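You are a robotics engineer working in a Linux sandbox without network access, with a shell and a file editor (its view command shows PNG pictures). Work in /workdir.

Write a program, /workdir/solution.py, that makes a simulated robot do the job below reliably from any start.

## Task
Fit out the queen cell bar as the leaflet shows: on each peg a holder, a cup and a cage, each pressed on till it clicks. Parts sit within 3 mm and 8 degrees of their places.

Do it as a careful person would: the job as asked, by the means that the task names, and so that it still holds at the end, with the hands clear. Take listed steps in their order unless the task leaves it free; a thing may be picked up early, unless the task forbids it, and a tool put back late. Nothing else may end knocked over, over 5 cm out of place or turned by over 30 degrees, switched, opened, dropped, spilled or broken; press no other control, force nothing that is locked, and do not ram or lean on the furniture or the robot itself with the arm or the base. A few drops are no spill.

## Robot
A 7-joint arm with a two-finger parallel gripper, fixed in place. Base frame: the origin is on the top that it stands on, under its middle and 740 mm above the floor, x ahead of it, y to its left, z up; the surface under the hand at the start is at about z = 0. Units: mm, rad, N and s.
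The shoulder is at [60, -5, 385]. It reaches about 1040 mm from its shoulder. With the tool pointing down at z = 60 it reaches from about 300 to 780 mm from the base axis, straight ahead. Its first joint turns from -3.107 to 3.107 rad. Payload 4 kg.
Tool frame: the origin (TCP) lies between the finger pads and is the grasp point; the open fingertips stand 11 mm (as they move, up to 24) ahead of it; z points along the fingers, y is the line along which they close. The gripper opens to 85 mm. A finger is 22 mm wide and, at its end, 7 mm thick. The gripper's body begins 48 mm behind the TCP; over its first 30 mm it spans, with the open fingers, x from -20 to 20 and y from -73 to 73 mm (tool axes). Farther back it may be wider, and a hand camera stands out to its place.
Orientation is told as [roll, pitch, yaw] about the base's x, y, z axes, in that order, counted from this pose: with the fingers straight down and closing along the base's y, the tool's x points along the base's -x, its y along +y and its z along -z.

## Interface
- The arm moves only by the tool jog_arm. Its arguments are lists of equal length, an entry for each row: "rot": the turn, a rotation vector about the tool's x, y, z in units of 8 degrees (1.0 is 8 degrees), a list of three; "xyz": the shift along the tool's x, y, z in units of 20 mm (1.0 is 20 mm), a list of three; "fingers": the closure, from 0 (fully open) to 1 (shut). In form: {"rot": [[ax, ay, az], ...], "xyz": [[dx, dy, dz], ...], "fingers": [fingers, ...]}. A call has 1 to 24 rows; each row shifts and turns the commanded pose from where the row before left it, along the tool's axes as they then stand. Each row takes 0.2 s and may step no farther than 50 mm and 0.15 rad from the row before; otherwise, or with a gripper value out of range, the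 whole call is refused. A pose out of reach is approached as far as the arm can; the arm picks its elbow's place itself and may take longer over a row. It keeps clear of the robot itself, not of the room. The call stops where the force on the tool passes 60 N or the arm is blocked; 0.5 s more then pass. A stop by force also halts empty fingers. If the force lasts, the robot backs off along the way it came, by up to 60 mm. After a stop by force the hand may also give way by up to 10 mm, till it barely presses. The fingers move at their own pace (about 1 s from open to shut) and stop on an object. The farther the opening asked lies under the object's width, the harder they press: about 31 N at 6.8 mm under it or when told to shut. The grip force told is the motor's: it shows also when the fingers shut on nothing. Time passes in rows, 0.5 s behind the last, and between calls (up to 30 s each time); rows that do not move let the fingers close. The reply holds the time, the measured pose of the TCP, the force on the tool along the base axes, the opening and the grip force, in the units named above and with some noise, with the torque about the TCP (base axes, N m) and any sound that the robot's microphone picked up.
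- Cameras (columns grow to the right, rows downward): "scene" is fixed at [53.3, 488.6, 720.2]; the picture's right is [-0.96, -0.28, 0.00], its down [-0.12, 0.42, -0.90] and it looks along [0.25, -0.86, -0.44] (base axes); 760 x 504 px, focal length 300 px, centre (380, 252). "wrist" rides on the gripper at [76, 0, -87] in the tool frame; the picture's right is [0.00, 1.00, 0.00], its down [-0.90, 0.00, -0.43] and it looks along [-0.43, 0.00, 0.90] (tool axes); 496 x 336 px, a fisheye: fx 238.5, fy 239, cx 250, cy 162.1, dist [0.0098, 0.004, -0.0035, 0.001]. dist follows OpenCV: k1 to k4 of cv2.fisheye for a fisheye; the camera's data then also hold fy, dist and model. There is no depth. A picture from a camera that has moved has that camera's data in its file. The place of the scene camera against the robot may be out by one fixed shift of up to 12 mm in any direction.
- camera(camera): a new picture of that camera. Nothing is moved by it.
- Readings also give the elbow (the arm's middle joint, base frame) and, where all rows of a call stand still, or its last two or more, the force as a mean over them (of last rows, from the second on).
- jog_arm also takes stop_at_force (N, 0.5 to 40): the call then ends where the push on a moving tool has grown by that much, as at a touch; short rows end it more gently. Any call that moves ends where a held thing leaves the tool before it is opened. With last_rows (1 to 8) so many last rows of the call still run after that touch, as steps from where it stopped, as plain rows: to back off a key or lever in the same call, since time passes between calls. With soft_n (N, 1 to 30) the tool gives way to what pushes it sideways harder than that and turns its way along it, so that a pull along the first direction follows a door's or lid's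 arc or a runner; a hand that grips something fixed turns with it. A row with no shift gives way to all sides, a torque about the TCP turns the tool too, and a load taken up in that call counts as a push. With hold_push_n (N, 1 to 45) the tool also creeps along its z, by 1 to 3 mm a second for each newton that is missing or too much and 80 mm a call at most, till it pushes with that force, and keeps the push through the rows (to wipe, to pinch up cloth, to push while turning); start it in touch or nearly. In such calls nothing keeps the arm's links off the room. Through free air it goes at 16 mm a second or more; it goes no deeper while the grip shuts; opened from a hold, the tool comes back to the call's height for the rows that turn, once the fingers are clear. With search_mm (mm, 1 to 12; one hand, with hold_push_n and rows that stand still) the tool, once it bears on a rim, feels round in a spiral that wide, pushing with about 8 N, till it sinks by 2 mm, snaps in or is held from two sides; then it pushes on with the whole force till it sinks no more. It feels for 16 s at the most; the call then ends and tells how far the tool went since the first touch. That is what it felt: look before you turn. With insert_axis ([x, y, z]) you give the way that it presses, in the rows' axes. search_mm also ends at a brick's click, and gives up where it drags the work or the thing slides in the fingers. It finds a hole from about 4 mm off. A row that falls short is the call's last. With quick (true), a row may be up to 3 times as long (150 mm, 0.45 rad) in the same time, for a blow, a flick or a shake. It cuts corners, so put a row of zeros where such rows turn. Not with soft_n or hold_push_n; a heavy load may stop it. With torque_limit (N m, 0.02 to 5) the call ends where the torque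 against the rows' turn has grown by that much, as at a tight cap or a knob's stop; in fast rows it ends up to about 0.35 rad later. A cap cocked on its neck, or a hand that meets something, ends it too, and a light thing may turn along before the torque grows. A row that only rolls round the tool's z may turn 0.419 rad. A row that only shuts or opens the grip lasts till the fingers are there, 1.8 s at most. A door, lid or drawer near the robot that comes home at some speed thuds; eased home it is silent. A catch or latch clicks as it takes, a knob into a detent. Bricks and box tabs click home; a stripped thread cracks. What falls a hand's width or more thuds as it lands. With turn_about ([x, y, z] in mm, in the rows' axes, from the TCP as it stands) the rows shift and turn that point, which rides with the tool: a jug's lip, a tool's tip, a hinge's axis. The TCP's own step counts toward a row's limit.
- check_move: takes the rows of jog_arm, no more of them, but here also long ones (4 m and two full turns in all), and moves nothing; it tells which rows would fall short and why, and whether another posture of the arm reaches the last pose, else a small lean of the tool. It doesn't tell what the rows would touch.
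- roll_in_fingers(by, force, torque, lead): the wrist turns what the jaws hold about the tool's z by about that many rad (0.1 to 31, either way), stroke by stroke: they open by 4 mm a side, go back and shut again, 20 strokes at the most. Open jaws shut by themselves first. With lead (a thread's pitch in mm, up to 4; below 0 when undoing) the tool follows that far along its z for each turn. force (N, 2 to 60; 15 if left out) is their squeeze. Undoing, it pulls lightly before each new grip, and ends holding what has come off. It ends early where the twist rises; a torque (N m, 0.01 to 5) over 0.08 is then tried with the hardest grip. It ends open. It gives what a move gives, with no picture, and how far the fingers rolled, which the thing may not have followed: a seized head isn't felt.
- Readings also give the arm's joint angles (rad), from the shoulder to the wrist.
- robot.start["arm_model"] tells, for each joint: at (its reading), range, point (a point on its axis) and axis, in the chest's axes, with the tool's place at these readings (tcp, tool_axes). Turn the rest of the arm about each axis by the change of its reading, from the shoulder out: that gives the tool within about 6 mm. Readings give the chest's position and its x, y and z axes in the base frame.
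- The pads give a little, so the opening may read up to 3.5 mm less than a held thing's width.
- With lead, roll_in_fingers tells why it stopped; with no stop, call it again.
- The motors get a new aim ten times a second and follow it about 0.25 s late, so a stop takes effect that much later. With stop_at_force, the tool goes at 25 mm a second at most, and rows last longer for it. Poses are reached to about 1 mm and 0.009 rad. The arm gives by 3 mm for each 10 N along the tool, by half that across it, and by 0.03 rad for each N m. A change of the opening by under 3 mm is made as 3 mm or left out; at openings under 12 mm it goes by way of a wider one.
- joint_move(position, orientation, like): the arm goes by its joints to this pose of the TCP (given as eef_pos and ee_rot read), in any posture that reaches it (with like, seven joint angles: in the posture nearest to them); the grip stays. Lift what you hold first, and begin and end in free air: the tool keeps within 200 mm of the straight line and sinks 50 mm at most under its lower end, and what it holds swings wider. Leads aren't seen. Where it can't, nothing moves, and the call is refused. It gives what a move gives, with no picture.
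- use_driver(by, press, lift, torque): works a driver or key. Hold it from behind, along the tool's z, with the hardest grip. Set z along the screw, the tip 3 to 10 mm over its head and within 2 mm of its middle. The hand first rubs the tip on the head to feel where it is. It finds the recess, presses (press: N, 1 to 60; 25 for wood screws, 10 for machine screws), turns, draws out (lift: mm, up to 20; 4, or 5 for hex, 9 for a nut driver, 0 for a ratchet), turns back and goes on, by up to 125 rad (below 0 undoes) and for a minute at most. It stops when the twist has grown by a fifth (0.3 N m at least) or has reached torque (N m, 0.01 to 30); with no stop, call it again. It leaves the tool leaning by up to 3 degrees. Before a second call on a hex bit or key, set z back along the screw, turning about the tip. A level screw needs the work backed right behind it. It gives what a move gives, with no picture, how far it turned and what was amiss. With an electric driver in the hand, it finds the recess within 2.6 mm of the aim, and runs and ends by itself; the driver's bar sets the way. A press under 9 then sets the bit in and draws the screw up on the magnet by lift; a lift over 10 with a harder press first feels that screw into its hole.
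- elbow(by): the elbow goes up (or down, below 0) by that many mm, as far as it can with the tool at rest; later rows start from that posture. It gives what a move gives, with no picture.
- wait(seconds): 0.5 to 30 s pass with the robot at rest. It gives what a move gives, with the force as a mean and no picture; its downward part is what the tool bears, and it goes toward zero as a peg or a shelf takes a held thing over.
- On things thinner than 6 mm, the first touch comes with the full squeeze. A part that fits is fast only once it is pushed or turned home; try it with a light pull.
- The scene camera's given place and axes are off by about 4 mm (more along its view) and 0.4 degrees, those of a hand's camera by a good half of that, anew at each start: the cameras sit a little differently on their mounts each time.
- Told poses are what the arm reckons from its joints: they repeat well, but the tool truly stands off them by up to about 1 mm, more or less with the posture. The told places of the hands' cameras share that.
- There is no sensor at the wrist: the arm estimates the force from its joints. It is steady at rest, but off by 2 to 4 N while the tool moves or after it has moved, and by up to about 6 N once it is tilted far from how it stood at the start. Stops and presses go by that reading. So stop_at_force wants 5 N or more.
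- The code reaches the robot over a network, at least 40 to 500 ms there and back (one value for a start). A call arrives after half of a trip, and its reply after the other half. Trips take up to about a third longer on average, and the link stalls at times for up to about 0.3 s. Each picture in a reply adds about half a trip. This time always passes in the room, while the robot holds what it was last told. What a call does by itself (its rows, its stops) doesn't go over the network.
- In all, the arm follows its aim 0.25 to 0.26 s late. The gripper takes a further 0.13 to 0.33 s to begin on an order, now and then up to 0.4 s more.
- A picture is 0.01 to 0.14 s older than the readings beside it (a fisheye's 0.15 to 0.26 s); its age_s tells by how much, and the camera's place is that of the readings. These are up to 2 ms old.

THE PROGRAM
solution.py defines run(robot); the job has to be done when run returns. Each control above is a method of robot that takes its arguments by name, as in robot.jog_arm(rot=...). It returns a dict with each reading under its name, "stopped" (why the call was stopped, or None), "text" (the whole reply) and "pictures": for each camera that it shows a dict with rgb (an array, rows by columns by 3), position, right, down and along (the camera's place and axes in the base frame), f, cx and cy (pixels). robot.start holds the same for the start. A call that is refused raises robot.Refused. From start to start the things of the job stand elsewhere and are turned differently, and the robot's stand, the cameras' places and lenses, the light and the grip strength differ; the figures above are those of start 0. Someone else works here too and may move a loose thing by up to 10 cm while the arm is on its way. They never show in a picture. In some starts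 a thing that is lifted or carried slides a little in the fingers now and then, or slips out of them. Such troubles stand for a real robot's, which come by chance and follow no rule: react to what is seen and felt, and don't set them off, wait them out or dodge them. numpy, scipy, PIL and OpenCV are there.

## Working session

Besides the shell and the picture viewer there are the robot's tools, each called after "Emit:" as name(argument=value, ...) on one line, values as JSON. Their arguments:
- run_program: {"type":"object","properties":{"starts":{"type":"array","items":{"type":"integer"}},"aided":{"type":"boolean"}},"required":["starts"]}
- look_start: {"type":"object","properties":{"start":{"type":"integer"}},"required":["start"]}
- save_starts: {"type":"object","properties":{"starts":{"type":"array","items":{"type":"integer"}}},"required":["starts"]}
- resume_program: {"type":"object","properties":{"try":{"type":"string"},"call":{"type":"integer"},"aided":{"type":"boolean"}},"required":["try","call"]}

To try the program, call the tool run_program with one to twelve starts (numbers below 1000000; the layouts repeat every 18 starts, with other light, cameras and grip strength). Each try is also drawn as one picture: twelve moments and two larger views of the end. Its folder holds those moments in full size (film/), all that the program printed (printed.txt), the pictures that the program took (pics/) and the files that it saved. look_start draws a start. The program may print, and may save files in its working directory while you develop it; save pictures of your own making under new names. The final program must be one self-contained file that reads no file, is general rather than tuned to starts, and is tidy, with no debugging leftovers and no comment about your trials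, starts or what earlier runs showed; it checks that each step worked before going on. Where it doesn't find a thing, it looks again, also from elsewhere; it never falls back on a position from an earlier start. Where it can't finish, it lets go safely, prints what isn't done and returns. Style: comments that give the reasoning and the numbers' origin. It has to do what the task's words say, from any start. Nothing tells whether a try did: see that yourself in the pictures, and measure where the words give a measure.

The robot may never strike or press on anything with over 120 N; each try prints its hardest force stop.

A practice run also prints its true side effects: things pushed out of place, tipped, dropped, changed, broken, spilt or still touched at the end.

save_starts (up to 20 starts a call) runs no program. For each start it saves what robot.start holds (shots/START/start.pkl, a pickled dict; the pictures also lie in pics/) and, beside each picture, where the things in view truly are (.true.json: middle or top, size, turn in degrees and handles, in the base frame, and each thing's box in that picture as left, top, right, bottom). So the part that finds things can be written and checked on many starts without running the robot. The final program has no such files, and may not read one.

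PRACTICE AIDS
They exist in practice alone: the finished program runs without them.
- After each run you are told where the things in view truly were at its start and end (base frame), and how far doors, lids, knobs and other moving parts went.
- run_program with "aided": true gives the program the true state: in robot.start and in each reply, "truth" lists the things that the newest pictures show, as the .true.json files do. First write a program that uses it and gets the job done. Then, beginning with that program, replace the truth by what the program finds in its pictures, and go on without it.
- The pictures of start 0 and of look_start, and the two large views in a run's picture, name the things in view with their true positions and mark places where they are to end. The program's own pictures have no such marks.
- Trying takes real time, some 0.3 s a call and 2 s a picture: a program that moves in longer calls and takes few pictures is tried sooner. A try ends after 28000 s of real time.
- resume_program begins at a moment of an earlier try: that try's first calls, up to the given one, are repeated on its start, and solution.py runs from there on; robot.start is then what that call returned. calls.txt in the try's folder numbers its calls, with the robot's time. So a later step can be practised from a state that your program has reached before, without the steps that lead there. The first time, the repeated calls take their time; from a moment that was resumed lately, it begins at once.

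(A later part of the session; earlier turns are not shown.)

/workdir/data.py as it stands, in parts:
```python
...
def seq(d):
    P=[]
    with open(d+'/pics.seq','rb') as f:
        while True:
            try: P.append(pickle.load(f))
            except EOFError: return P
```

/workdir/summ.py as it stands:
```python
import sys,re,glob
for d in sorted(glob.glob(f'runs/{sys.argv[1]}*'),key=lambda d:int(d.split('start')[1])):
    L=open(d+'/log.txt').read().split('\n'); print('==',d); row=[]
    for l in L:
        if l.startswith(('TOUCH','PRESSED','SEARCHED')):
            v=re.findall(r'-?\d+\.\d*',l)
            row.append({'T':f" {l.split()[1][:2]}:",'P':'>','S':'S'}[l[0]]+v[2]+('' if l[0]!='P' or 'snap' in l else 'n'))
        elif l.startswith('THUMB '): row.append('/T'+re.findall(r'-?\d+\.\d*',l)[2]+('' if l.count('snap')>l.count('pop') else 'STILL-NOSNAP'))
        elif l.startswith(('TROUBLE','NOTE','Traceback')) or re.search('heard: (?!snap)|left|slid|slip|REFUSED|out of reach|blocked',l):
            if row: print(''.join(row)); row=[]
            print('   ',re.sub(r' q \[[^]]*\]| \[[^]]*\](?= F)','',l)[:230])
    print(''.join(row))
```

Emit:
run_program(starts=[12,13,14,15,16,17], aided=true)

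```text
start 12: the program ran to its end; ended at 860 s after 470 calls; force stops 0; side effects: none; picture: runs/012_start12/film.png
truly, at the start (base frame, mm): cup holder middle [394.0, 517.0, 10.0], turned -118.0 degrees; cell cup middle [547.0, 277.0, 9.0], turned -145.0 degrees; roller cage middle [361.0, 184.0, 36.0], turned 112.0 degrees; cup holder middle [426.0, 276.0, 10.0], turned 74.0 degrees; cell cup middle [577.0, 325.0, 9.0], turned -48.0 degrees; roller cage middle [407.0, 210.0, 36.0], turned 174.0 degrees; cup holder middle [642.0, 407.0, 10.0], turned 150.0 degrees; cell cup middle [265.0, 115.0, 9.0], turned 38.0 degrees; roller cage middle [390.0, 134.0, 36.0], turned 149.0 degrees; cup holder middle [326.0, 569.0, 10.0], turned -107.0 degrees; cell cup middle [199.0, 69.0, 9.0], turned 38.0 degrees; roller cage middle [235.0, 204.0, 36.0], turned -127.0 degrees
truly, at the end (base frame, mm): roller cage middle [435.0, 386.0, 76.0], turned 111.0 degrees; roller cage middle [359.0, 310.0, 76.0], turned -172.0 degrees; roller cage middle [397.0, 348.0, 76.0], turned -152.0 degrees; roller cage middle [321.0, 272.0, 76.0], turned -131.0 degrees; cell bar leaflet middle [567.0, 76.0, 133.0], turned -140.0 degrees

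start 13: the program ran to its end; ended at 828 s after 441 calls; force stops 0; side effects: none; picture: runs/012_start13/film.png
truly, at the start (base frame, mm): cup holder middle [510.0, 2.0, 10.0], turned -173.0 degrees; cell cup middle [640.0, 163.0, 9.0], turned -8.0 degrees; roller cage middle [175.0, -38.0, 36.0], turned 0.0 degrees; cup holder middle [555.0, 227.0, 10.0], turned -89.0 degrees; cell cup middle [506.0, 175.0, 9.0], turned -22.0 degrees; roller cage middle [462.0, 16.0, 36.0], turned -94.0 degrees; cup holder middle [566.0, -4.0, 10.0], turned 80.0 degrees; cell cup middle [214.0, 252.0, 9.0], turned 136.0 degrees; roller cage middle [524.0, 56.0, 36.0], turned 123.0 degrees; cup holder middle [716.0, 52.0, 10.0], turned -3.0 degrees; cell cup middle [215.0, 104.0, 9.0], turned -128.0 degrees; roller cage middle [224.0, 49.0, 36.0], turned -32.0 degrees; cell bar leaflet middle [450.0, -196.0, 133.0], turned -174.0 degrees; bee candy tin middle [870.0, -200.0, 30.0], turned 168.0 degrees
truly, at the end (base frame, mm): roller cage middle [531.0, 115.0, 76.0], turned 19.0 degrees; roller cage middle [369.0, 115.0, 76.0], turned -97.0 degrees; roller cage middle [423.0, 115.0, 76.0], turned 116.0 degrees; roller cage middle [477.0, 115.0, 76.0], turned -28.0 degrees; cell bar leaflet middle [450.0, -196.0, 133.0], turned -174.0 degrees

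start 14: the program ran to its end; ended at 820 s after 448 calls; force stops 0; side effects: none; picture: runs/012_start14/film.png
truly, at the start (base frame, mm): cup holder middle [427.0, -33.0, 10.0], turned 84.0 degrees; cell cup middle [790.0, 87.0, 9.0], turned 55.0 degrees; roller cage middle [360.0, 312.0, 36.0], turned -172.0 degrees; cup holder middle [580.0, 337.0, 10.0], turned -165.0 degrees; cell cup middle [455.0, 266.0, 9.0], turned 128.0 degrees; roller cage middle [313.0, -84.0, 36.0], turned -69.0 degrees; cup holder middle [723.0, 92.0, 10.0], turned -23.0 degrees; cell cup middle [320.0, -1.0, 9.0], turned -131.0 degrees; roller cage middle [471.0, 189.0, 36.0], turned -110.0 degrees; cup holder middle [791.0, 198.0, 10.0], turned -86.0 degrees; cell cup middle [291.0, 180.0, 9.0], turned 174.0 degrees; roller cage middle [417.0, 52.0, 36.0], turned 161.0 degrees
truly, at the end (base frame, mm): roller cage middle [527.0, 115.0, 76.0], turned 142.0 degrees; roller cage middle [581.0, 115.0, 76.0], turned -61.0 degrees; roller cage middle [473.0, 115.0, 76.0], turned -134.0 degrees; roller cage middle [419.0, 115.0, 76.0], turned 153.0 degrees; cell bar leaflet middle [618.0, -208.0, 133.0], turned 169.0 degrees

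start 15: the program ran to its end; ended at 562 s after 371 calls; force stops 2, the hardest at 60 N; side effects: none; picture: runs/012_start15/film.png
truly, at the start (base frame, mm): cup holder middle [557.0, 481.0, 10.0], turned -71.0 degrees; cell cup middle [252.0, 257.0, 9.0], turned 136.0 degrees; roller cage middle [363.0, 176.0, 36.0], turned -165.0 degrees; cup holder middle [629.0, 424.0, 10.0], turned 117.0 degrees; cell cup middle [275.0, 281.0, 9.0], turned 41.0 degrees; roller cage middle [170.0, 86.0, 36.0], turned 165.0 degrees; cup holder middle [540.0, 335.0, 10.0], turned -127.0 degrees; cell cup middle [464.0, 399.0, 9.0], turned 35.0 degrees; roller cage middle [295.0, 79.0, 36.0], turned -84.0 degrees; cup holder middle [442.0, 216.0, 10.0], turned -130.0 degrees; cell cup middle [587.0, 284.0, 9.0], turned 129.0 degrees; roller cage middle [444.0, 141.0, 36.0], turned -59.0 degrees; cell bar leaflet middle [640.0, 99.0, 133.0], turned -143.0 degrees
truly, at the end (base frame, mm): cup holder middle [359.0, 239.0, 46.0], turned -69.0 degrees; roller cage middle [359.0, 239.0, 76.0], turned -111.0 degrees; cup holder middle [435.0, 316.0, 46.0], turned 125.0 degrees; roller cage middle [170.0, 86.0, 36.0], turned 165.0 degrees; cell cup middle [435.0, 316.0, 58.0], turned 26.0 degrees; roller cage middle [429.0, -246.0, 12.0], turned -19.0 degrees; cup holder middle [397.0, 277.0, 46.0], turned -135.0 degrees; cell cup middle [397.0, 277.0, 58.0], turned 146.0 degrees; roller cage middle [321.0, 201.0, 76.0], turned -33.0 degrees; grafting tool middle [290.0, -220.0, 4.0], turned -111.0 degrees; cell bar leaflet middle [640.0, 99.0, 133.0], turned -143.0 degrees
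the arm did not get where it was sent

start 16: the program ran to its end; ended at 753 s after 451 calls; force stops 0; side effects: none; picture: runs/012_start16/film.png
truly, at the start (base frame, mm): cup holder middle [671.0, 94.0, 10.0], turned -39.0 degrees; cell cup middle [683.0, 243.0, 9.0], turned 86.0 degrees; roller cage middle [310.0, -26.0, 36.0], turned -139.0 degrees; cup holder middle [787.0, -39.0, 10.0], turned -41.0 degrees; cell cup middle [346.0, 137.0, 9.0], turned -119.0 degrees; roller cage middle [373.0, -52.0, 36.0], turned 112.0 degrees; cup holder middle [671.0, 40.0, 10.0], turned -77.0 degrees; cell cup middle [443.0, 20.0, 9.0], turned -45.0 degrees; roller cage middle [445.0, 209.0, 36.0], turned 33.0 degrees; cup holder middle [521.0, 146.0, 10.0], turned 132.0 degrees; cell cup middle [553.0, -1.0, 9.0], turned -30.0 degrees; roller cage middle [260.0, 53.0, 36.0], turned 147.0 degrees
truly, at the end (base frame, mm): roller cage middle [477.0, 65.0, 76.0], turned -134.0 degrees; roller cage middle [423.0, 65.0, 76.0], turned 120.0 degrees; roller cage middle [369.0, 65.0, 76.0], turned 5.0 degrees; roller cage middle [531.0, 65.0, 76.0], turned 93.0 degrees; cell bar leaflet middle [453.0, -209.0, 133.0], turned -174.0 degrees

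start 17: the program ran to its end; ended at 736 s after 409 calls; force stops 0; side effects: none; picture: runs/012_start17/film.png
truly, at the start (base frame, mm): cup holder middle [543.0, 271.0, 10.0], turned -170.0 degrees; cell cup middle [433.0, 175.0, 9.0], turned 137.0 degrees; roller cage middle [523.0, 193.0, 36.0], turned 114.0 degrees; cup holder middle [606.0, -25.0, 10.0], turned 28.0 degrees; cell cup middle [268.0, 92.0, 9.0], turned -40.0 degrees; roller cage middle [339.0, 202.0, 36.0], turned -28.0 degrees; cup holder middle [678.0, 31.0, 10.0], turned -80.0 degrees; cell cup middle [389.0, -56.0, 9.0], turned 8.0 degrees; roller cage middle [387.0, 187.0, 36.0], turned -97.0 degrees; cup holder middle [690.0, 93.0, 10.0], turned -64.0 degrees; cell cup middle [460.0, 235.0, 9.0], turned -2.0 degrees; roller cage middle [375.0, 60.0, 36.0], turned 120.0 degrees; cell bar leaflet middle [535.0, -213.0, 133.0], turned -174.0 degrees
truly, at the end (base frame, mm): roller cage middle [419.0, 115.0, 76.0], turned 92.0 degrees; roller cage middle [473.0, 115.0, 76.0], turned -44.0 degrees; roller cage middle [527.0, 115.0, 76.0], turned -156.0 degrees; roller cage middle [581.0, 115.0, 76.0], turned 61.0 degrees; cell bar leaflet middle [535.0, -213.0, 133.0], turned -174.0 degrees
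```

```bash
cd /workdir && python summ.py 012 | cut -c1-400; cat L; tail -n 60 runs/012_start15/log.txt | cut -c1-330
```

```text
== runs/012_start12
 ho:6.4>0.3/T-0.4 ho:6.>-0.3/T-0.5 ho:6.2>0.4/T-0.5 ho:5.8>0.1/T-0.2 cu:1.2>0.1/T-0.4 cu:1.3>0.1/T-0.5 cu:1.>-0.2/T-0.4
    285 put_down>travel 21 t505 [250.6, 349.6, 120.5] F [-0.1, -0.2, -1.7] o 0.0 30.6 stopped in row 16: the held thing left the tool; the commanded pose is now the measured one
    TROUBLE the arm did not get where it was sent
 cu:6.7S6.>5.6n
    329 press_on>settle 2 t598 [435.0, 385.3, 98.6] F [0.6, -0.1, 0.8] o 0.0 27.0 stopped in row 2: the held thing left the tool; the commanded pose is now the measured one
/T0.4STILL-NOSNAP ca:1.2>0./T-0.3 ca:1.3>0./T-0.2 ca:1.3>0.3/T-0.3 ca:15.9S0.8>-0.4/T-0.3
== runs/012_start13
 ho:6.3>-0.1/T0. ho:5.9>-0.2/T-0.1 ho:6.4>0.1/T0. ho:6.1>-0./T-0.2 cu:1.1>-0.3/T-0.1 cu:1.1>-0.2/T-0.1 cu:1.4>0.1/T-0.1 cu:1.2>-0.1/T-0.2 ca:1.>0.1/T0.1 ca:1.1>0.1/T0. ca:1.1>-0.1/T-0.3 ca:1.4>0./T0.3
== runs/012_start14
 ho:6.2>0.2/T-0.3 ho:6.5>0.2/T-0.6 ho:8.5S2.1>0.3/T-0.2 ho:5.8>-0.5/T-0.4 cu:1.>0./T-0.4 cu:1.6>0.3/T-0.4 cu:1.3>-0./T-0.5 cu:1.5>0.3/T-0.4 ca:1.2>-0./T-0.2 ca:1.2>0./T-0.4 ca:1.5>-0.3/T-0.3 ca:1.2>-0.3/T-0.2
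== runs/012_start15
 ho:6.>0.1/T-0.1 ho:5.9>0.1/T-0.1 ho:6.1>-0.1/T-0.1 ho:6.1>0.1/T0.1 cu:1.6>0.3/T-0.3 cu:1.2>-0.1/T-0.1 cu:1.2>-0.1/T0. cu:1.5>0.1/T0. ca:1.5>0.2/T-0.2 ca:1.2>0./T0.
    TROUBLE the arm did not get where it was sent
    370 set_fingers 3 t561 [454.8, -215.6, 228.0] F [-0.4, 0.2, -0.1] o 40.3 0.0 heard: thud | stops so far: 1, the hardest at 60 N

== runs/012_start16
 ho:6.1>0.2/T-0.2 ho:6.4>-0.1/T-0.4 ho:6.>0.1/T-0.3 ho:6.4>-0.2/T-0.2 cu:1.5>0.1/T-0.5 cu:1.4>-0.5/T-0.3 cu:4.3>-1./T-0.4 cu:1.4>-1.1/T-0.5 ca:1.4>-0.1/T-0.3 ca:1.2>0.2/T-0.2 ca:1.4>-0.3/T-0.2 ca:1.4>-0.3/T-0.2
== runs/012_start17
 ho:6.>-0.2/T0. ho:6.2>-0.2/T-0.1 ho:5.8>0.1/T0.2 ho:6.1>0.1/T0.2 cu:1.3>-0./T0. cu:1.3>0./T0.1 cu:1.3>-0./T0.2 cu:1.1>-0.3/T0.2 ca:1.2>0.1/T0.1 ca:1.2>0.1/T0.2 ca:1.2>-0.3/T0.3 ca:1.4>0.1/T0.2
#!/bin/bash
# L run_start from to
awk -v a=$2 -v b=$3 '$1 ~ /^[0-9]+$/ {n=$1} n>=a && n<=b' runs/$1/log.txt | sed 's/ q \[[^]]*\]//; s/the force on the tool changed by as much as was asked.*/TOUCH/' | cut -c1-${4:-210}
324 press_on>press 3 t492 [322.0, 202.5, 135.7] [0.003, 0.003, -2.351] F [-0.9, -0.7, 17.8] o 0.0 23.4 q [ 0.5  0.6 -0.2  2.2  0.3  0.4 -0.1] 
325 press_on>press 2 t493 [321.8, 202.3, 135.8] [0.002, 0.002, -2.351] F [0.4, -0.4, 3.1] o 0.0 22.9 q [ 0.5  0.6 -0.2  2.2  0.2  0.4 -0.1] 
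THUMB cage snap [ 0.2  0.5 -0.2]
326 press_on 3 t494 [321.5, 202.2, 146.8] [0.004, 0.004, -2.353] F [-0.4, 0.4, -1.2] o 0.0 21.3 q [ 0.5  0.5 -0.2  2.2  0.2  0.4 -0.1] 
327 press_on 4 t496 [322.2, 202.0, 176.8] [-0.002, 0.0, -2.36] F [1.0, -1.0, -0.4] o 50.0 0.1 q [ 0.5  0.5 -0.2  2.2  0.2  0.5 -0.1] 
328 press_on>look PIC 60 [('cell cup', [321.0, 201.0, 58.0], 0, [49.0, 66.0]), ('cup holder', [321.0, 201.0, 46.0], 0, [36.0, 56.0]), ('roller cage', [321.0, 201.0, 76.0], 0, [40.0, 112.0])]
329 take>travel 10 t499 [364.9, 176.2, 147.9] [-0.004, -0.002, 2.969] F [-0.2, -0.1, -0.1] o 35.9 0.0 q [ 0.6  0.6  0.   2.2 -0.1  0.4 -0.6] 
330 take>look PIC 61 [('roller cage', [363.0, 176.0, 36.0], 0, [0.0, 72.0])]
HOVER cage [364.5 176.8  36. ] 0.74 [-9.9  0.   0. ]
331 take 1 t500 [365.2, 177.1, 148.1] [-0.002, -0.002, 2.97] F [-0.5, 0.7, -0.1] o 35.9 0.0 q [ 0.6  0.6  0.   2.2 -0.1  0.4 -0.6] 
332 take 18 t505 [364.4, 177.2, 68.9] [-0.002, -0.002, 2.97] F [-0.2, 0.3, 1.7] o 35.9 0.2 q [ 0.5  0.8  0.   2.2 -0.1  0.2 -0.6] 
333 take>look PIC 62 [('roller cage', [363.0, 176.0, 36.0], 0, [0.0, 72.0])]
CLOSE [365.2 176.5  36. ] 0.31
334 take>set_fingers 3 t507 [364.4, 177.1, 68.9] [-0.002, -0.002, 2.97] F [0.3, -0.2, 1.8] o 23.1 32.0 q [ 0.5  0.8  0.   2.2 -0.1  0.2 -0.6] 
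335 take 3 t508 [364.4, 177.1, 68.9] [-0.002, -0.002, 2.97] F [0.4, -0.2, 1.7] o 23.1 32.7 q [ 0.5  0.8  0.   2.2 -0.1  0.2 -0.6] 
336 take>look PIC 63 [('roller cage', [364.0, 177.0, 36.0], 0, [0.0, 72.0])]
HELD [ 1.   0.  32.9] [  -0.2   -0.  -100. ]
337 press_on>travel 13 t511 [359.5, 239.5, 153.1] [0.0, 0.002, -2.361] F [0.7, -0.8, 0.5] o 23.1 33.1 q [ 0.5  0.6 -0.2  2.1  0.2  0.5 -0.1] 
338 press_on 3 t512 [359.2, 240.1, 135.0] [0.0, -0.002, -2.355] F [0.4, -0.7, 0.8] o 23.1 33.1 q [ 0.5  0.6 -0.2  2.1  0.2  0.5 -0.1] 
339 press_on>look PIC 64 [('cup holder', [359.0, 239.0, 46.0], 0, [36.0, 56.0]), ('roller cage', [359.0, 240.0, 102.0], 0, [66.0, 138.0]), ('cell cup', [359.0, 239.0, 58.0], 0, [49.0, 66.0])]
340 press_on 4 t514 [359.4, 239.6, 128.3] [0.0, -0.002, -2.355] F [0.3, 0.0, -0.2] o 23.1 33.0 q [ 0.6  0.6 -0.2  2.1  0.2  0.5 -0.1] 
341 press_on 22 t519 [359.3, 240.0, 110.1] [0.0, -0.002, -2.355] F [-0.6, -0.3, 1.9] o 23.1 32.8 q [ 0.6  0.7 -0.1  2.1  0.2  0.4 -0.1] stopped in row 20: the force on the tool changed by as much as was asked; the commanded pose now lies on the row's line, as far along as the tool got
TOUCH cage [0.2 0.8 1.2]
342 press_on>press 3 t520 [359.6, 240.1, 110.0] [0.0, -0.002, -2.355] F [-1.1, -0.3, 6.4] o 23.1 32.8 q [ 0.6  0.7 -0.1  2.1  0.2  0.4 -0.1] 
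343 press_on>press 3 t521 [359.7, 240.0, 109.8] [-0.002, 0.0, -2.355] F [-1.5, -0.3, 13.3] o 23.1 31.9 q [ 0.6  0.7 -0.1  2.1  0.2  0.4 -0.1] 
344 press_on>press 3 t522 [359.4, 239.6, 108.9] [0.002, -0.002, -2.355] F [-1.1, -1.5, 15.2] o 23.1 32.9 q [ 0.6  0.7 -0.1  2.1  0.2  0.4 -0.1] heard: snap
345 press_on>press 3 t524 [359.4, 239.6, 108.9] [0.002, -0.002, -2.355] F [-1.4, -1.9, 19.0] o 23.1 32.6 q [ 0.6  0.7 -0.1  2.1  0.2  0.4 -0.1] 
346 press_on>press 3 t525 [359.5, 239.6, 108.9] [0.0, -0.002, -2.355] F [-0.3, -0.4, 3.4] o 23.1 33.0 q [ 0.6  0.7 -0.1  2.1  0.2  0.4 -0.1] 
PRESSED cage snap [0.4 0.4 0. ] 2.6
347 press_on>set_fingers 3 t526 [359.6, 239.9, 107.9] [0.0, -0.002, -2.355] F [-0.3, -0.5, 0.1] o 39.9 0.0 q [ 0.6  0.7 -0.1  2.1  0.2  0.4 -0.1] 
348 press_on 3 t528 [360.1, 240.7, 146.1] [0.0, -0.002, -2.355] F [0.3, -0.5, 0.0] o 39.9 0.0 q [ 0.5  0.6 -0.2  2.   0.2  0.5 -0.1] 
349 press_on>set_fingers 3 t530 [359.6, 239.9, 146.3] [0.0, -0.002, -2.355] F [-0.1, -0.5, 0.5] o 0.0 25.4 q [ 0.5  0.6 -0.2  2.1  0.2  0.5 -0.1] 
350 press_on 15 t533 [360.1, 240.4, 136.1] [0.0, -0.002, -2.355] F [2.0, -0.5, 0.6] o 0.0 23.2 q [ 0.5  0.6 -0.2  2.1  0.2  0.5 -0.1] stopped in row 15: the force on the tool changed by as much as was asked; the commanded pose now lies on the row's line, as far along as the tool got
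THUMB0 [0.3 0.5 0.1]
351 press_on>press 3 t535 [360.3, 240.5, 136.0] [0.0, -0.002, -2.355] F [1.4, -1.4, 5.3] o 0.0 22.8 q [ 0.5  0.6 -0.2  2.1  0.2  0.5 -0.1] 
352 press_on>press 3 t536 [360.5, 240.5, 136.0] [0.0, 0.0, -2.355] F [-0.5, -1.1, 11.3] o 0.0 23.6 q [ 0.5  0.6 -0.2  2.1  0.2  0.5 -0.1] 
353 press_on>press 3 t537 [360.4, 240.8, 135.9] [0.002, 0.0, -2.355] F [-0.3, -2.1, 15.7] o 0.0 22.9 q [ 0.6  0.6 -0.2  2.1  0.2  0.5 -0.1] 
354 press_on>press 2 t538 [360.3, 240.3, 136.0] [0.0, 0.0, -2.355] F [0.6, -0.7, 4.7] o 0.0 23.0 q [ 0.5  0.6 -0.2  2.1  0.2  0.5 -0.1] 
THUMB cage snap [0.5 0.4 0. ]
355 press_on 3 t539 [359.9, 240.3, 146.2] [0.0, -0.002, -2.355] F [-0.3, 0.0, -0.5] o 0.0 25.8 q [ 0.5  0.6 -0.2  2.   0.2  0.5 -0.1] 
356 press_on 4 t541 [360.4, 240.3, 176.4] [0.002, 0.002, -2.355] F [0.7, -2.1, -1.4] o 50.4 0.1 q [ 0.5  0.5 -0.2  2.   0.2  0.6 -0.1] 
357 press_on>look PIC 65 [('cup holder', [359.0, 239.0, 46.0], 0, [36.0, 56.0]), ('roller cage', [359.0, 239.0, 76.0], 0, [40.0, 112.0]), ('cell cup', [359.0, 239.0, 58.0], 0, [49.0, 66.0])]
358 take>travel 8 t544 [299.9, 82.7, 148.3] [-0.003, -0.176, -2.812] F [0.5, 0.0, 0.1] o 36.3 0.0 q [ 0.2  0.5 -0.1  2.3  0.1  0.5 -0.1] 
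359 take>look PIC 66 [('roller cage', [295.0, 79.0, 36.0], 0, [0.0, 72.0])]
HOVER cage [296.5  80.3  36. ] 0.97 [ 18.9 -10.    0. ]
360 take 1 t544 [300.8, 82.0, 148.6] [-0.003, -0.176, -2.812] F [0.2, -0.4, 1.0] o 36.3 0.0 q [ 0.2  0.5 -0.1  2.3  0.1  0.5 -0.1] 
361 take 19 t549 [300.0, 81.9, 69.5] [-0.003, -0.176, -2.812] F [0.1, -0.1, 0.5] o 36.3 0.2 q [ 0.3  0.8 -0.   2.3  0.1  0.2 -0.1] 
362 take>look PIC 67 [('roller cage', [295.0, 79.0, 36.0], 0, [0.0, 72.0])]
CLOSE [296.5  80.3  36. ] 0.76
363 take>set_fingers 3 t551 [300.1, 81.9, 69.6] [-0.003, -0.176, -2.812] F [0.2, -0.1, 0.7] o 23.5 32.3 q [ 0.3  0.8 -0.   2.3  0.1  0.2 -0.1] 
364 take 3 t552 [300.1, 81.9, 69.6] [-0.003, -0.176, -2.812] F [-0.1, 0.0, 0.8] o 23.5 32.9 q [ 0.3  0.8 -0.   2.3  0.1  0.2 -0.1] 
365 take>look PIC 68 [('roller cage', [294.0, 80.0, 36.0], 0, [0.0, 72.0])]
HELD [ 2.   0.  33.8] [-17.5  -0.  -98.5]
366 put_down>travel 23 t558 [452.6, -214.3, 234.7] [0.026, -0.14, 2.644] F [-7.6, 14.6, -5.1] o 23.5 32.9 q [-0.4  0.6  0.2  1.6 -0.1  1.1  0.1] 
367 put_down>look PIC 69 [('roller cage', [448.0, -213.0, 201.0], 3, [164.0, 238.0])]
368 put_down 8 t559 [455.2, -216.1, 227.9] [0.023, -0.115, 2.641] F [1.8, 1.1, -0.7] o 23.5 32.1 q [-0.4  0.6  0.2  1.6 -0.1  1.   0.1] stops so far: 1, the hardest at 60 N | stopped in row 3: the force on the tool passed its limit at 60 N (the readings are from after the stop); the commanded pose is now the measured one
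TROUBLE the arm did not get where it was sent
369 look PIC 70 [('roller cage', [451.0, -215.0, 194.0], 4, [157.0, 231.0])]
370 set_fingers 3 t561 [454.8, -215.6, 228.0] [0.022, -0.119, 2.642] F [-0.4, 0.2, -0.1] o 40.3 0.0 q [-0.4  0.6  0.2  1.6 -0.1  1.   0.1] heard: thud | stops so far: 1, the hardest at 60 N
371 survey 1 t562 [455.8, -215.1, 215.9] [0.024, -0.117, 2.642] F [0.1, 0.0, 0.7] o 40.3 0.0 q [-0.4  0.6  0.2  1.7 -0.1  1.   0.1] stops so far: 2, the hardest at 60 N | stopped in row 1: the force on the tool passed its limit at 60 N (the readings are from after the stop); the commanded pose is now the measured one
```

View /workdir/runs/012_start15/film.png

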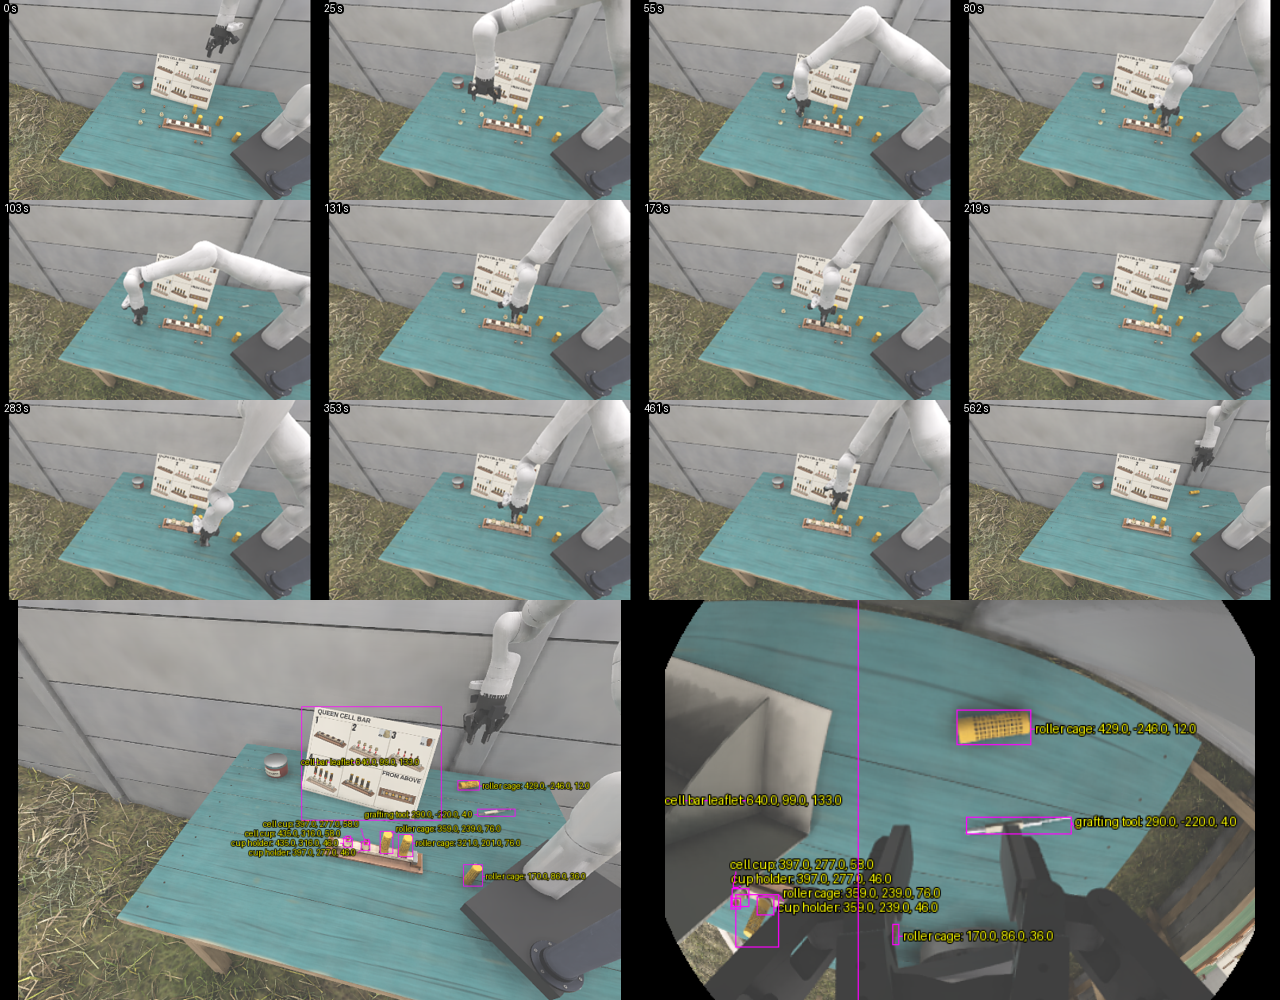

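```bash
cd /workdir && ./L 012_start12 275 336 250
```

```text
275 press_on 4 t486 [397.5, 347.9, 131.1] [0.0, 0.002, -2.353] F [-0.9, 1.7, 0.1] o 49.6 0.0 
276 press_on>look PIC 54 [('cup holder', [397.0, 348.0, 46.0], 0, [36.0, 56.0]), ('cell cup', [397.0, 348.0, 58.0], 0, [49.0, 66.0])]
277 take>travel 12 t491 [205.6, 73.0, 111.4] [0.0, -0.345, -2.686] F [1.0, -0.5, 0.0] o 24.8 0.0 
278 take>look PIC 55 [('cell cup', [199.0, 69.0, 9.0], 0, [0.0, 17.0])]
HOVER cup [197.9  68.6   8.5] 1.0 [ 26.3 -20.    0. ]
279 take 1 t492 [205.7, 73.2, 111.3] [0.0, -0.345, -2.686] F [1.1, -0.5, 0.1] o 24.8 0.1 
280 take 18 t497 [205.3, 72.9, 33.0] [0.002, -0.345, -2.686] F [0.7, 0.0, 1.2] o 24.8 0.0 
281 take>look PIC 56 [('cell cup', [199.0, 69.0, 9.0], 0, [0.0, 17.0])]
CLOSE [197.5  67.9   8.5] 0.33
282 take>set_fingers 3 t500 [205.4, 73.0, 33.1] [0.002, -0.345, -2.686] F [0.8, 0.0, 1.4] o 12.1 38.2 
283 take 3 t501 [205.4, 73.0, 33.1] [0.002, -0.345, -2.686] F [0.6, -0.1, 1.4] o 12.1 38.1 
284 take>look PIC 57 [('cell cup', [198.0, 69.0, 9.0], 1, [0.0, 17.0])]
HELD [-0.5  0.  26.3] [-33.8   0.  -94.1]
285 put_down>travel 21 t505 [250.6, 349.6, 120.5] [0.0, -0.353, -2.171] F [-0.1, -0.2, -1.7] o 0.0 30.6 stopped in row 16: the held thing left the tool; the commanded pose is now the measured one
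TROUBLE the arm did not get where it was sent
286 look PIC 58 []
287 set_fingers 3 t508 [250.2, 349.8, 120.6] [0.0, -0.351, -2.173] F [1.3, 0.2, -1.0] o 40.0 0.1 
288 survey 2 t509 [250.1, 349.4, 200.5] [-0.002, -0.347, -2.171] F [2.4, 1.5, -0.9] o 40.0 0.0 
289 survey>travel 8 t512 [364.5, 314.4, 300.5] [0.0, 0.002, -2.358] F [1.2, 1.1, -1.0] o 85.2 0.1 
290 survey>look_from 4 t514 [364.2, 314.5, 300.4] [0.0, 0.002, -2.358] F [1.1, 1.1, -0.9] o 85.2 0.0 
291 survey>look_from>look PIC 59 [('cell cup', [359.0, 310.0, 58.0], 0, [49.0, 66.0]), ('cup holder', [359.0, 310.0, 46.0], 0, [36.0, 56.0])]
292 survey>look_from 8 t516 [258.0, 208.9, 240.4] [0.0, 0.002, -2.358] F [0.2, 1.0, 0.6] o 85.2 0.1 
293 survey>look_from>look PIC 60 [('roller cage', [235.0, 204.0, 36.0], 0, [0.0, 72.0])]
294 survey>look_from 15 t521 [250.2, 272.8, 260.5] [-0.003, 0.0, 2.358] F [0.8, 1.3, 0.5] o 85.2 0.0 
295 survey>look_from>look PIC 61 []
296 survey>look_from 10 t524 [434.2, 455.7, 260.7] [-0.003, 0.0, 2.358] F [1.2, 2.8, -0.2] o 85.2 0.1 
297 survey>look_from>look PIC 62 []
298 survey>look_from 15 t529 [533.3, 484.2, 261.2] [0.002, 0.403, -2.36] F [-0.1, 0.4, 1.0] o 85.2 0.1 
299 survey>look_from>look PIC 63 []
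300 survey>look_from 15 t533 [505.7, 385.2, 261.1] [0.003, -0.004, -0.787] F [1.3, -0.4, -0.2] o 85.2 0.1 
301 survey>look_from>look PIC 64 []
302 survey>look_from 10 t536 [321.2, 201.4, 260.1] [0.003, -0.004, -0.787] F [1.6, 1.8, -0.5] o 85.2 0.0 
303 survey>look_from>look PIC 65 []
MAP Frame(x=np.float64(378.03883489160717), y=np.float64(328.79495487409366), yaw=np.float64(0.7858633026405298)) [-1.1  2.1 -4.9] [-1.5  1.5 -0.9] [('cup', array([270.5, 303.8,   8.5]), array([0., 0., 1.])), ('cage', array([235.6, 204.4,  36. ]), ar
304 take>travel 8 t541 [270.6, 303.5, 108.1] [0.002, 0.0, -0.784] F [0.4, 1.5, 0.5] o 24.8 0.1 
305 take>look PIC 66 [('cell cup', [270.0, 304.0, 9.0], 180, [0.0, 17.0])]
HOVER cup [268.  304.7   8.5] 0.96 [135.3   0.    0. ]
306 take 1 t543 [267.9, 304.7, 108.1] [0.002, -0.001, -0.784] F [1.7, 0.5, 0.6] o 24.8 0.0 
307 take 17 t547 [268.0, 304.6, 35.1] [0.002, -0.001, -0.784] F [1.5, 0.4, 0.5] o 24.8 0.1 
308 take>settle 2 t548 [268.2, 304.9, 34.3] [0.002, -0.001, -0.784] F [1.3, 1.9, 0.7] o 24.8 0.1 
309 take>look PIC 67 [('cell cup', [270.0, 304.0, 9.0], 180, [0.0, 17.0])]
CLOSE [267.7 304.8   8.5] 0.6
310 take>set_fingers 3 t551 [268.2, 304.9, 34.4] [0.002, -0.001, -0.784] F [1.2, 1.9, 1.1] o 9.9 38.0 
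311 take 3 t552 [268.2, 304.9, 34.4] [0.002, -0.001, -0.784] F [1.2, 1.8, 1.0] o 9.9 37.3 
312 take>look PIC 68 [('cell cup', [269.0, 304.0, 9.0], 179, [0.0, 17.0])]
HELD [ 0.3 -0.  25.9] [  -0.1    0.  -100. ]
313 press_on>travel 18 t558 [434.8, 386.5, 118.6] [0.0, 0.0, -2.353] F [1.2, -0.5, -0.1] o 9.6 37.7 
314 press_on 3 t559 [435.0, 386.0, 100.7] [0.0, 0.0, -2.353] F [1.0, 0.3, 1.2] o 9.6 37.6 
315 press_on>look PIC 69 [('cup holder', [435.0, 386.0, 46.0], 0, [36.0, 56.0]), ('cell cup', [434.0, 385.0, 75.0], 179, [67.0, 84.0])]
316 press_on 4 t561 [435.2, 386.2, 93.2] [0.0, 0.0, -2.353] F [-0.1, -0.7, 1.2] o 9.6 38.1 
317 press_on 13 t564 [435.1, 386.3, 90.1] [0.0, 0.0, -2.353] F [0.1, 0.7, 0.4] o 9.6 38.0 stopped in row 9: TOUCH
TOUCH cup [0.  0.4 6.7]
318 press_on 2 t581 [436.0, 386.3, 89.4] [0.002, 0.005, -2.365] F [2.2, 3.0, 9.7] o 9.6 38.0 the tool went since the first touch: [0.8, 0.0, -0.6]
SEARCHED [0.9 0.4 6. ]
319 press_on>press 3 t583 [436.4, 386.6, 89.2] [0.0, 0.005, -2.356] F [0.9, 1.2, 15.8] o 9.6 37.8 
320 press_on>press 3 t584 [436.4, 387.0, 89.1] [0.0, 0.007, -2.358] F [1.0, 1.0, 18.9] o 9.6 38.1 
321 press_on>press 3 t586 [436.4, 387.1, 89.0] [-0.002, 0.007, -2.356] F [-0.1, 0.8, 22.4] o 9.6 37.5 
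322 press_on>press 3 t587 [436.5, 387.2, 89.0] [-0.002, 0.007, -2.356] F [-0.9, -0.4, 26.1] o 9.6 37.9 
323 press_on>press 3 t588 [436.5, 387.1, 89.0] [-0.002, 0.011, -2.356] F [-1.9, 0.5, 29.8] o 9.6 38.4 
324 press_on>press 4 t590 [436.5, 387.2, 89.0] [-0.003, 0.007, -2.356] F [0.8, 3.2, 13.7] o 9.6 38.0 
PRESSED cup  [1.4 1.3 5.6] 12.5
325 press_on>set_fingers 3 t593 [436.4, 387.1, 89.1] [-0.003, 0.007, -2.356] F [0.9, 1.5, 0.7] o 28.5 0.1 
326 press_on 2 t594 [433.6, 384.9, 94.2] [0.002, -0.005, -2.347] F [0.4, 0.2, 2.0] o 28.5 0.0 
327 press_on>set_fingers 3 t596 [434.6, 385.3, 96.2] [0.002, -0.003, -2.347] F [-0.1, 0.6, 5.0] o 0.0 28.0 
328 press_on>settle 2 t597 [433.6, 385.0, 96.6] [0.002, -0.005, -2.347] F [-0.1, 1.3, 1.5] o 0.0 28.4 
329 press_on>settle 2 t598 [435.0, 385.3, 98.6] [0.002, -0.005, -2.356] F [0.6, -0.1, 0.8] o 0.0 27.0 stopped in row 2: the held thing left the tool; the commanded pose is now the measured one
330 press_on>settle 2 t600 [435.1, 385.7, 99.7] [0.002, -0.005, -2.356] F [1.9, -0.9, -0.6] o 0.0 27.4 
331 press_on 15 t603 [435.3, 386.4, 91.7] [0.002, -0.005, -2.356] F [-1.0, 0.9, 1.8] o 0.0 27.2 stopped in row 13: TOUCH
THUMB0 [0.  0.3 1.7]
332 press_on>press 3 t605 [435.1, 386.6, 90.8] [0.002, -0.003, -2.356] F [-1.6, 0.4, 4.3] o 0.0 27.3 
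333 press_on>press 3 t606 [435.8, 386.4, 90.4] [0.002, 0.0, -2.356] F [-1.1, 0.8, 7.4] o 0.0 27.3 
334 press_on>press 3 t608 [436.1, 386.6, 90.2] [0.002, 0.0, -2.356] F [-1.9, -0.2, 11.2] o 0.0 26.9 
335 press_on>press 3 t609 [435.2, 387.2, 90.1] [0.002, 0.002, -2.356] F [-2.9, 0.4, 14.4] o 0.0 26.8 
336 press_on>press 3 t610 [435.2, 387.3, 89.9] [0.002, 0.004, -2.356] F [-3.8, 0.3, 17.7] o 0.0 27.1 
```

```bash
cd /workdir && ./L 012_start12 440 470 250 | grep -E "PIC|TOUCH|PRESSED|THUMB|SEARCH|search"; cat data.py draw.py
```

```text
442 take>look PIC 88 [('roller cage', [361.0, 184.0, 36.0], 0, [0.0, 72.0])]
446 press_on>look PIC 89 [('roller cage', [435.0, 385.0, 102.0], 0, [66.0, 138.0]), ('cup holder', [435.0, 386.0, 46.0], 0, [36.0, 56.0]), ('cell cup', [439.0, 385.0, 62.0], 119, [50.0, 73.0])]
448 press_on 22 t808 [436.6, 385.6, 125.3] [0.01, 0.005, -2.356] F [2.6, -1.1, 0.8] o 23.6 37.8 stopped in row 9: TOUCH
TOUCH cage [ 1.5 -0.3 15.9]
SEARCHED [-0.2 -0.5  0.8]
PRESSED cage snap [-0.1 -0.5 -0.4] 7.5
461 press_on 15 t848 [435.6, 386.2, 135.7] [-0.002, -0.003, -2.354] F [1.5, 0.5, 1.6] o 0.0 27.9 stopped in row 15: TOUCH
THUMB0 [ 0.3  0.1 -0.3]
THUMB cage snap [-0.1  0.2 -0.3]
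469 press_on>look PIC 90 [('roller cage', [435.0, 386.0, 76.0], 0, [40.0, 112.0]), ('cup holder', [435.0, 386.0, 46.0], 0, [36.0, 56.0]), ('cell cup', [438.0, 385.0, 63.0], 149, [51.0, 75.0])]
import pickle,glob,numpy as np
def survey(s): return pickle.load(open(f'/workdir/runs/00{6 if s<9 else 7}_start{s}/pics.pkl','rb'))
def truth(P):
    T={}
    for p in P:
        for t in p['truth']: T[(t['name'],tuple(t['centre']))]=t
    return list(T.values())
def seq(d):
    P=[]
    with open(d+'/pics.seq','rb') as f:
        while True:
            try: P.append(pickle.load(f))
            except EOFError: return P
import numpy as np, cv2, pickle
from lib import *
def canvas(v,sc): return cv2.resize(np.asarray(v.picture['rgb']),None,fx=sc,fy=sc,interpolation=cv2.INTER_CUBIC).copy()
def line(im,v,a,b,sc,col=(255,0,0),n=12):
    p=(v.project(np.linspace(a,b,n))+.5)*sc-.5
    cv2.polylines(im,[np.round(p*16).astype(np.int32)],False,col,1,cv2.LINE_AA,4)
def box(im,v,f,s,hl,hw,z0,z1,sc,col=(255,0,0),t=0):
    c=[(s-hl,t-hw),(s+hl,t-hw),(s+hl,t+hw),(s-hl,t+hw)]
    for i in range(4):
        for z in (z0,z1): line(im,v,f.point(*c[i],z),f.point(*c[(i+1)%4],z),sc,col)
        line(im,v,f.point(*c[i],z0),f.point(*c[i],z1),sc,col)
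def part(im,v,p,sc,col=(255,0,0)):
    for r in p.rims(32):
        h=cv2.convexHull(np.round(((v.project(r)+.5)*sc-.5)*16).astype(np.int32))
        cv2.polylines(im,[h],True,col,1,cv2.LINE_AA,4)
def save(ims,nc,name='tmp/m.png'):
    ims=list(ims)
    while len(ims)%nc: ims.append(ims[0]*0)
    cv2.imwrite(name,np.vstack([np.hstack(ims[i:i+nc]) for i in range(0,len(ims),nc)])[...,::-1])
def view(p,m):
    v=View(p,m); v.hand=(*p['tcp'],p['opening']); return v
```

```bash
cd /workdir
cat > t_slide.py <<'E'
import glob,sys,numpy as np
from data import seq
np.set_printoptions(precision=1,suppress=True,linewidth=200)
for d in sorted(glob.glob('runs/009*')+glob.glob('runs/01[012]*')):
    try: P=seq(d)
    except: continue
    out=[]
    for a,b in zip(P,P[1:]):
        if a['who'].endswith('take>look') and (b['who'].endswith('press_on>look') or b['who'].endswith('put_down>look')):
            r=[]
            for p in (a,b):
                pos,ax=p['tcp']
                t=min(p['truth'],key=lambda t:np.linalg.norm((np.array(t['centre'])-pos)@ax-(0,0,27)))
                r.append(((np.array(t['centre'])-pos)@ax,t['tilt']))
            dd=r[1][0]-r[0][0]
            if np.abs(dd).max()>1.3 or r[1][1]>1: out.append((b['call'],t['name'],dd,r[0][1],r[1][1]))
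    print(d,out)
print(P[5].keys()); print(P[5]['truth'][0])
E
python t_slide.py
```

```text
runs/009_start1 [(345, 'roller cage', array([-0. ,  1.3, -0.1]), 0, 0)]
runs/010_start0 []
runs/010_start2 []
runs/010_start3 [(202, 'cell cup', array([-46.3,   3.2,  36.3]), 0, 0)]
runs/010_start4 []
runs/010_start5 []
runs/010_start6 [(326, 'roller cage', array([ 1.4,  0.1, -0.5]), 0, 0)]
runs/011_start10 [(298, 'cell cup', array([ 0.3,  0.2, -0.1]), 7, 7)]
runs/011_start11 []
runs/011_start2 [(323, 'roller cage', array([ 1.4,  0.2, -0.4]), 0, 0)]
runs/011_start7 []
runs/011_start8 [(408, 'roller cage', array([ 0.3, -1.3,  0.6]), 0, 0)]
runs/011_start9 []
runs/012_start12 [(315, 'cell cup', array([-0.2,  0.1,  0.3]), 179, 179)]
runs/012_start13 []
runs/012_start14 []
runs/012_start15 [(367, 'roller cage', array([ 0.5,  0.2, -0.2]), 0, 3)]
runs/012_start16 []
runs/012_start17 []
dict_keys(['position', 'right', 'down', 'along', 'f', 'cx', 'cy', 'fy', 'dist', 'model', 'age_s', 'rgb', 'tcp', 'opening', 'truth', 'who', 'call'])
{'name': 'cup holder', 'centre': [543.0, 271.0, 10.0], 'size': [26.0, 24.0, 20.0], 'yaw': -170.0, 'tilt': 0, 'foot_top_z': [0.0, 20.0]}
```

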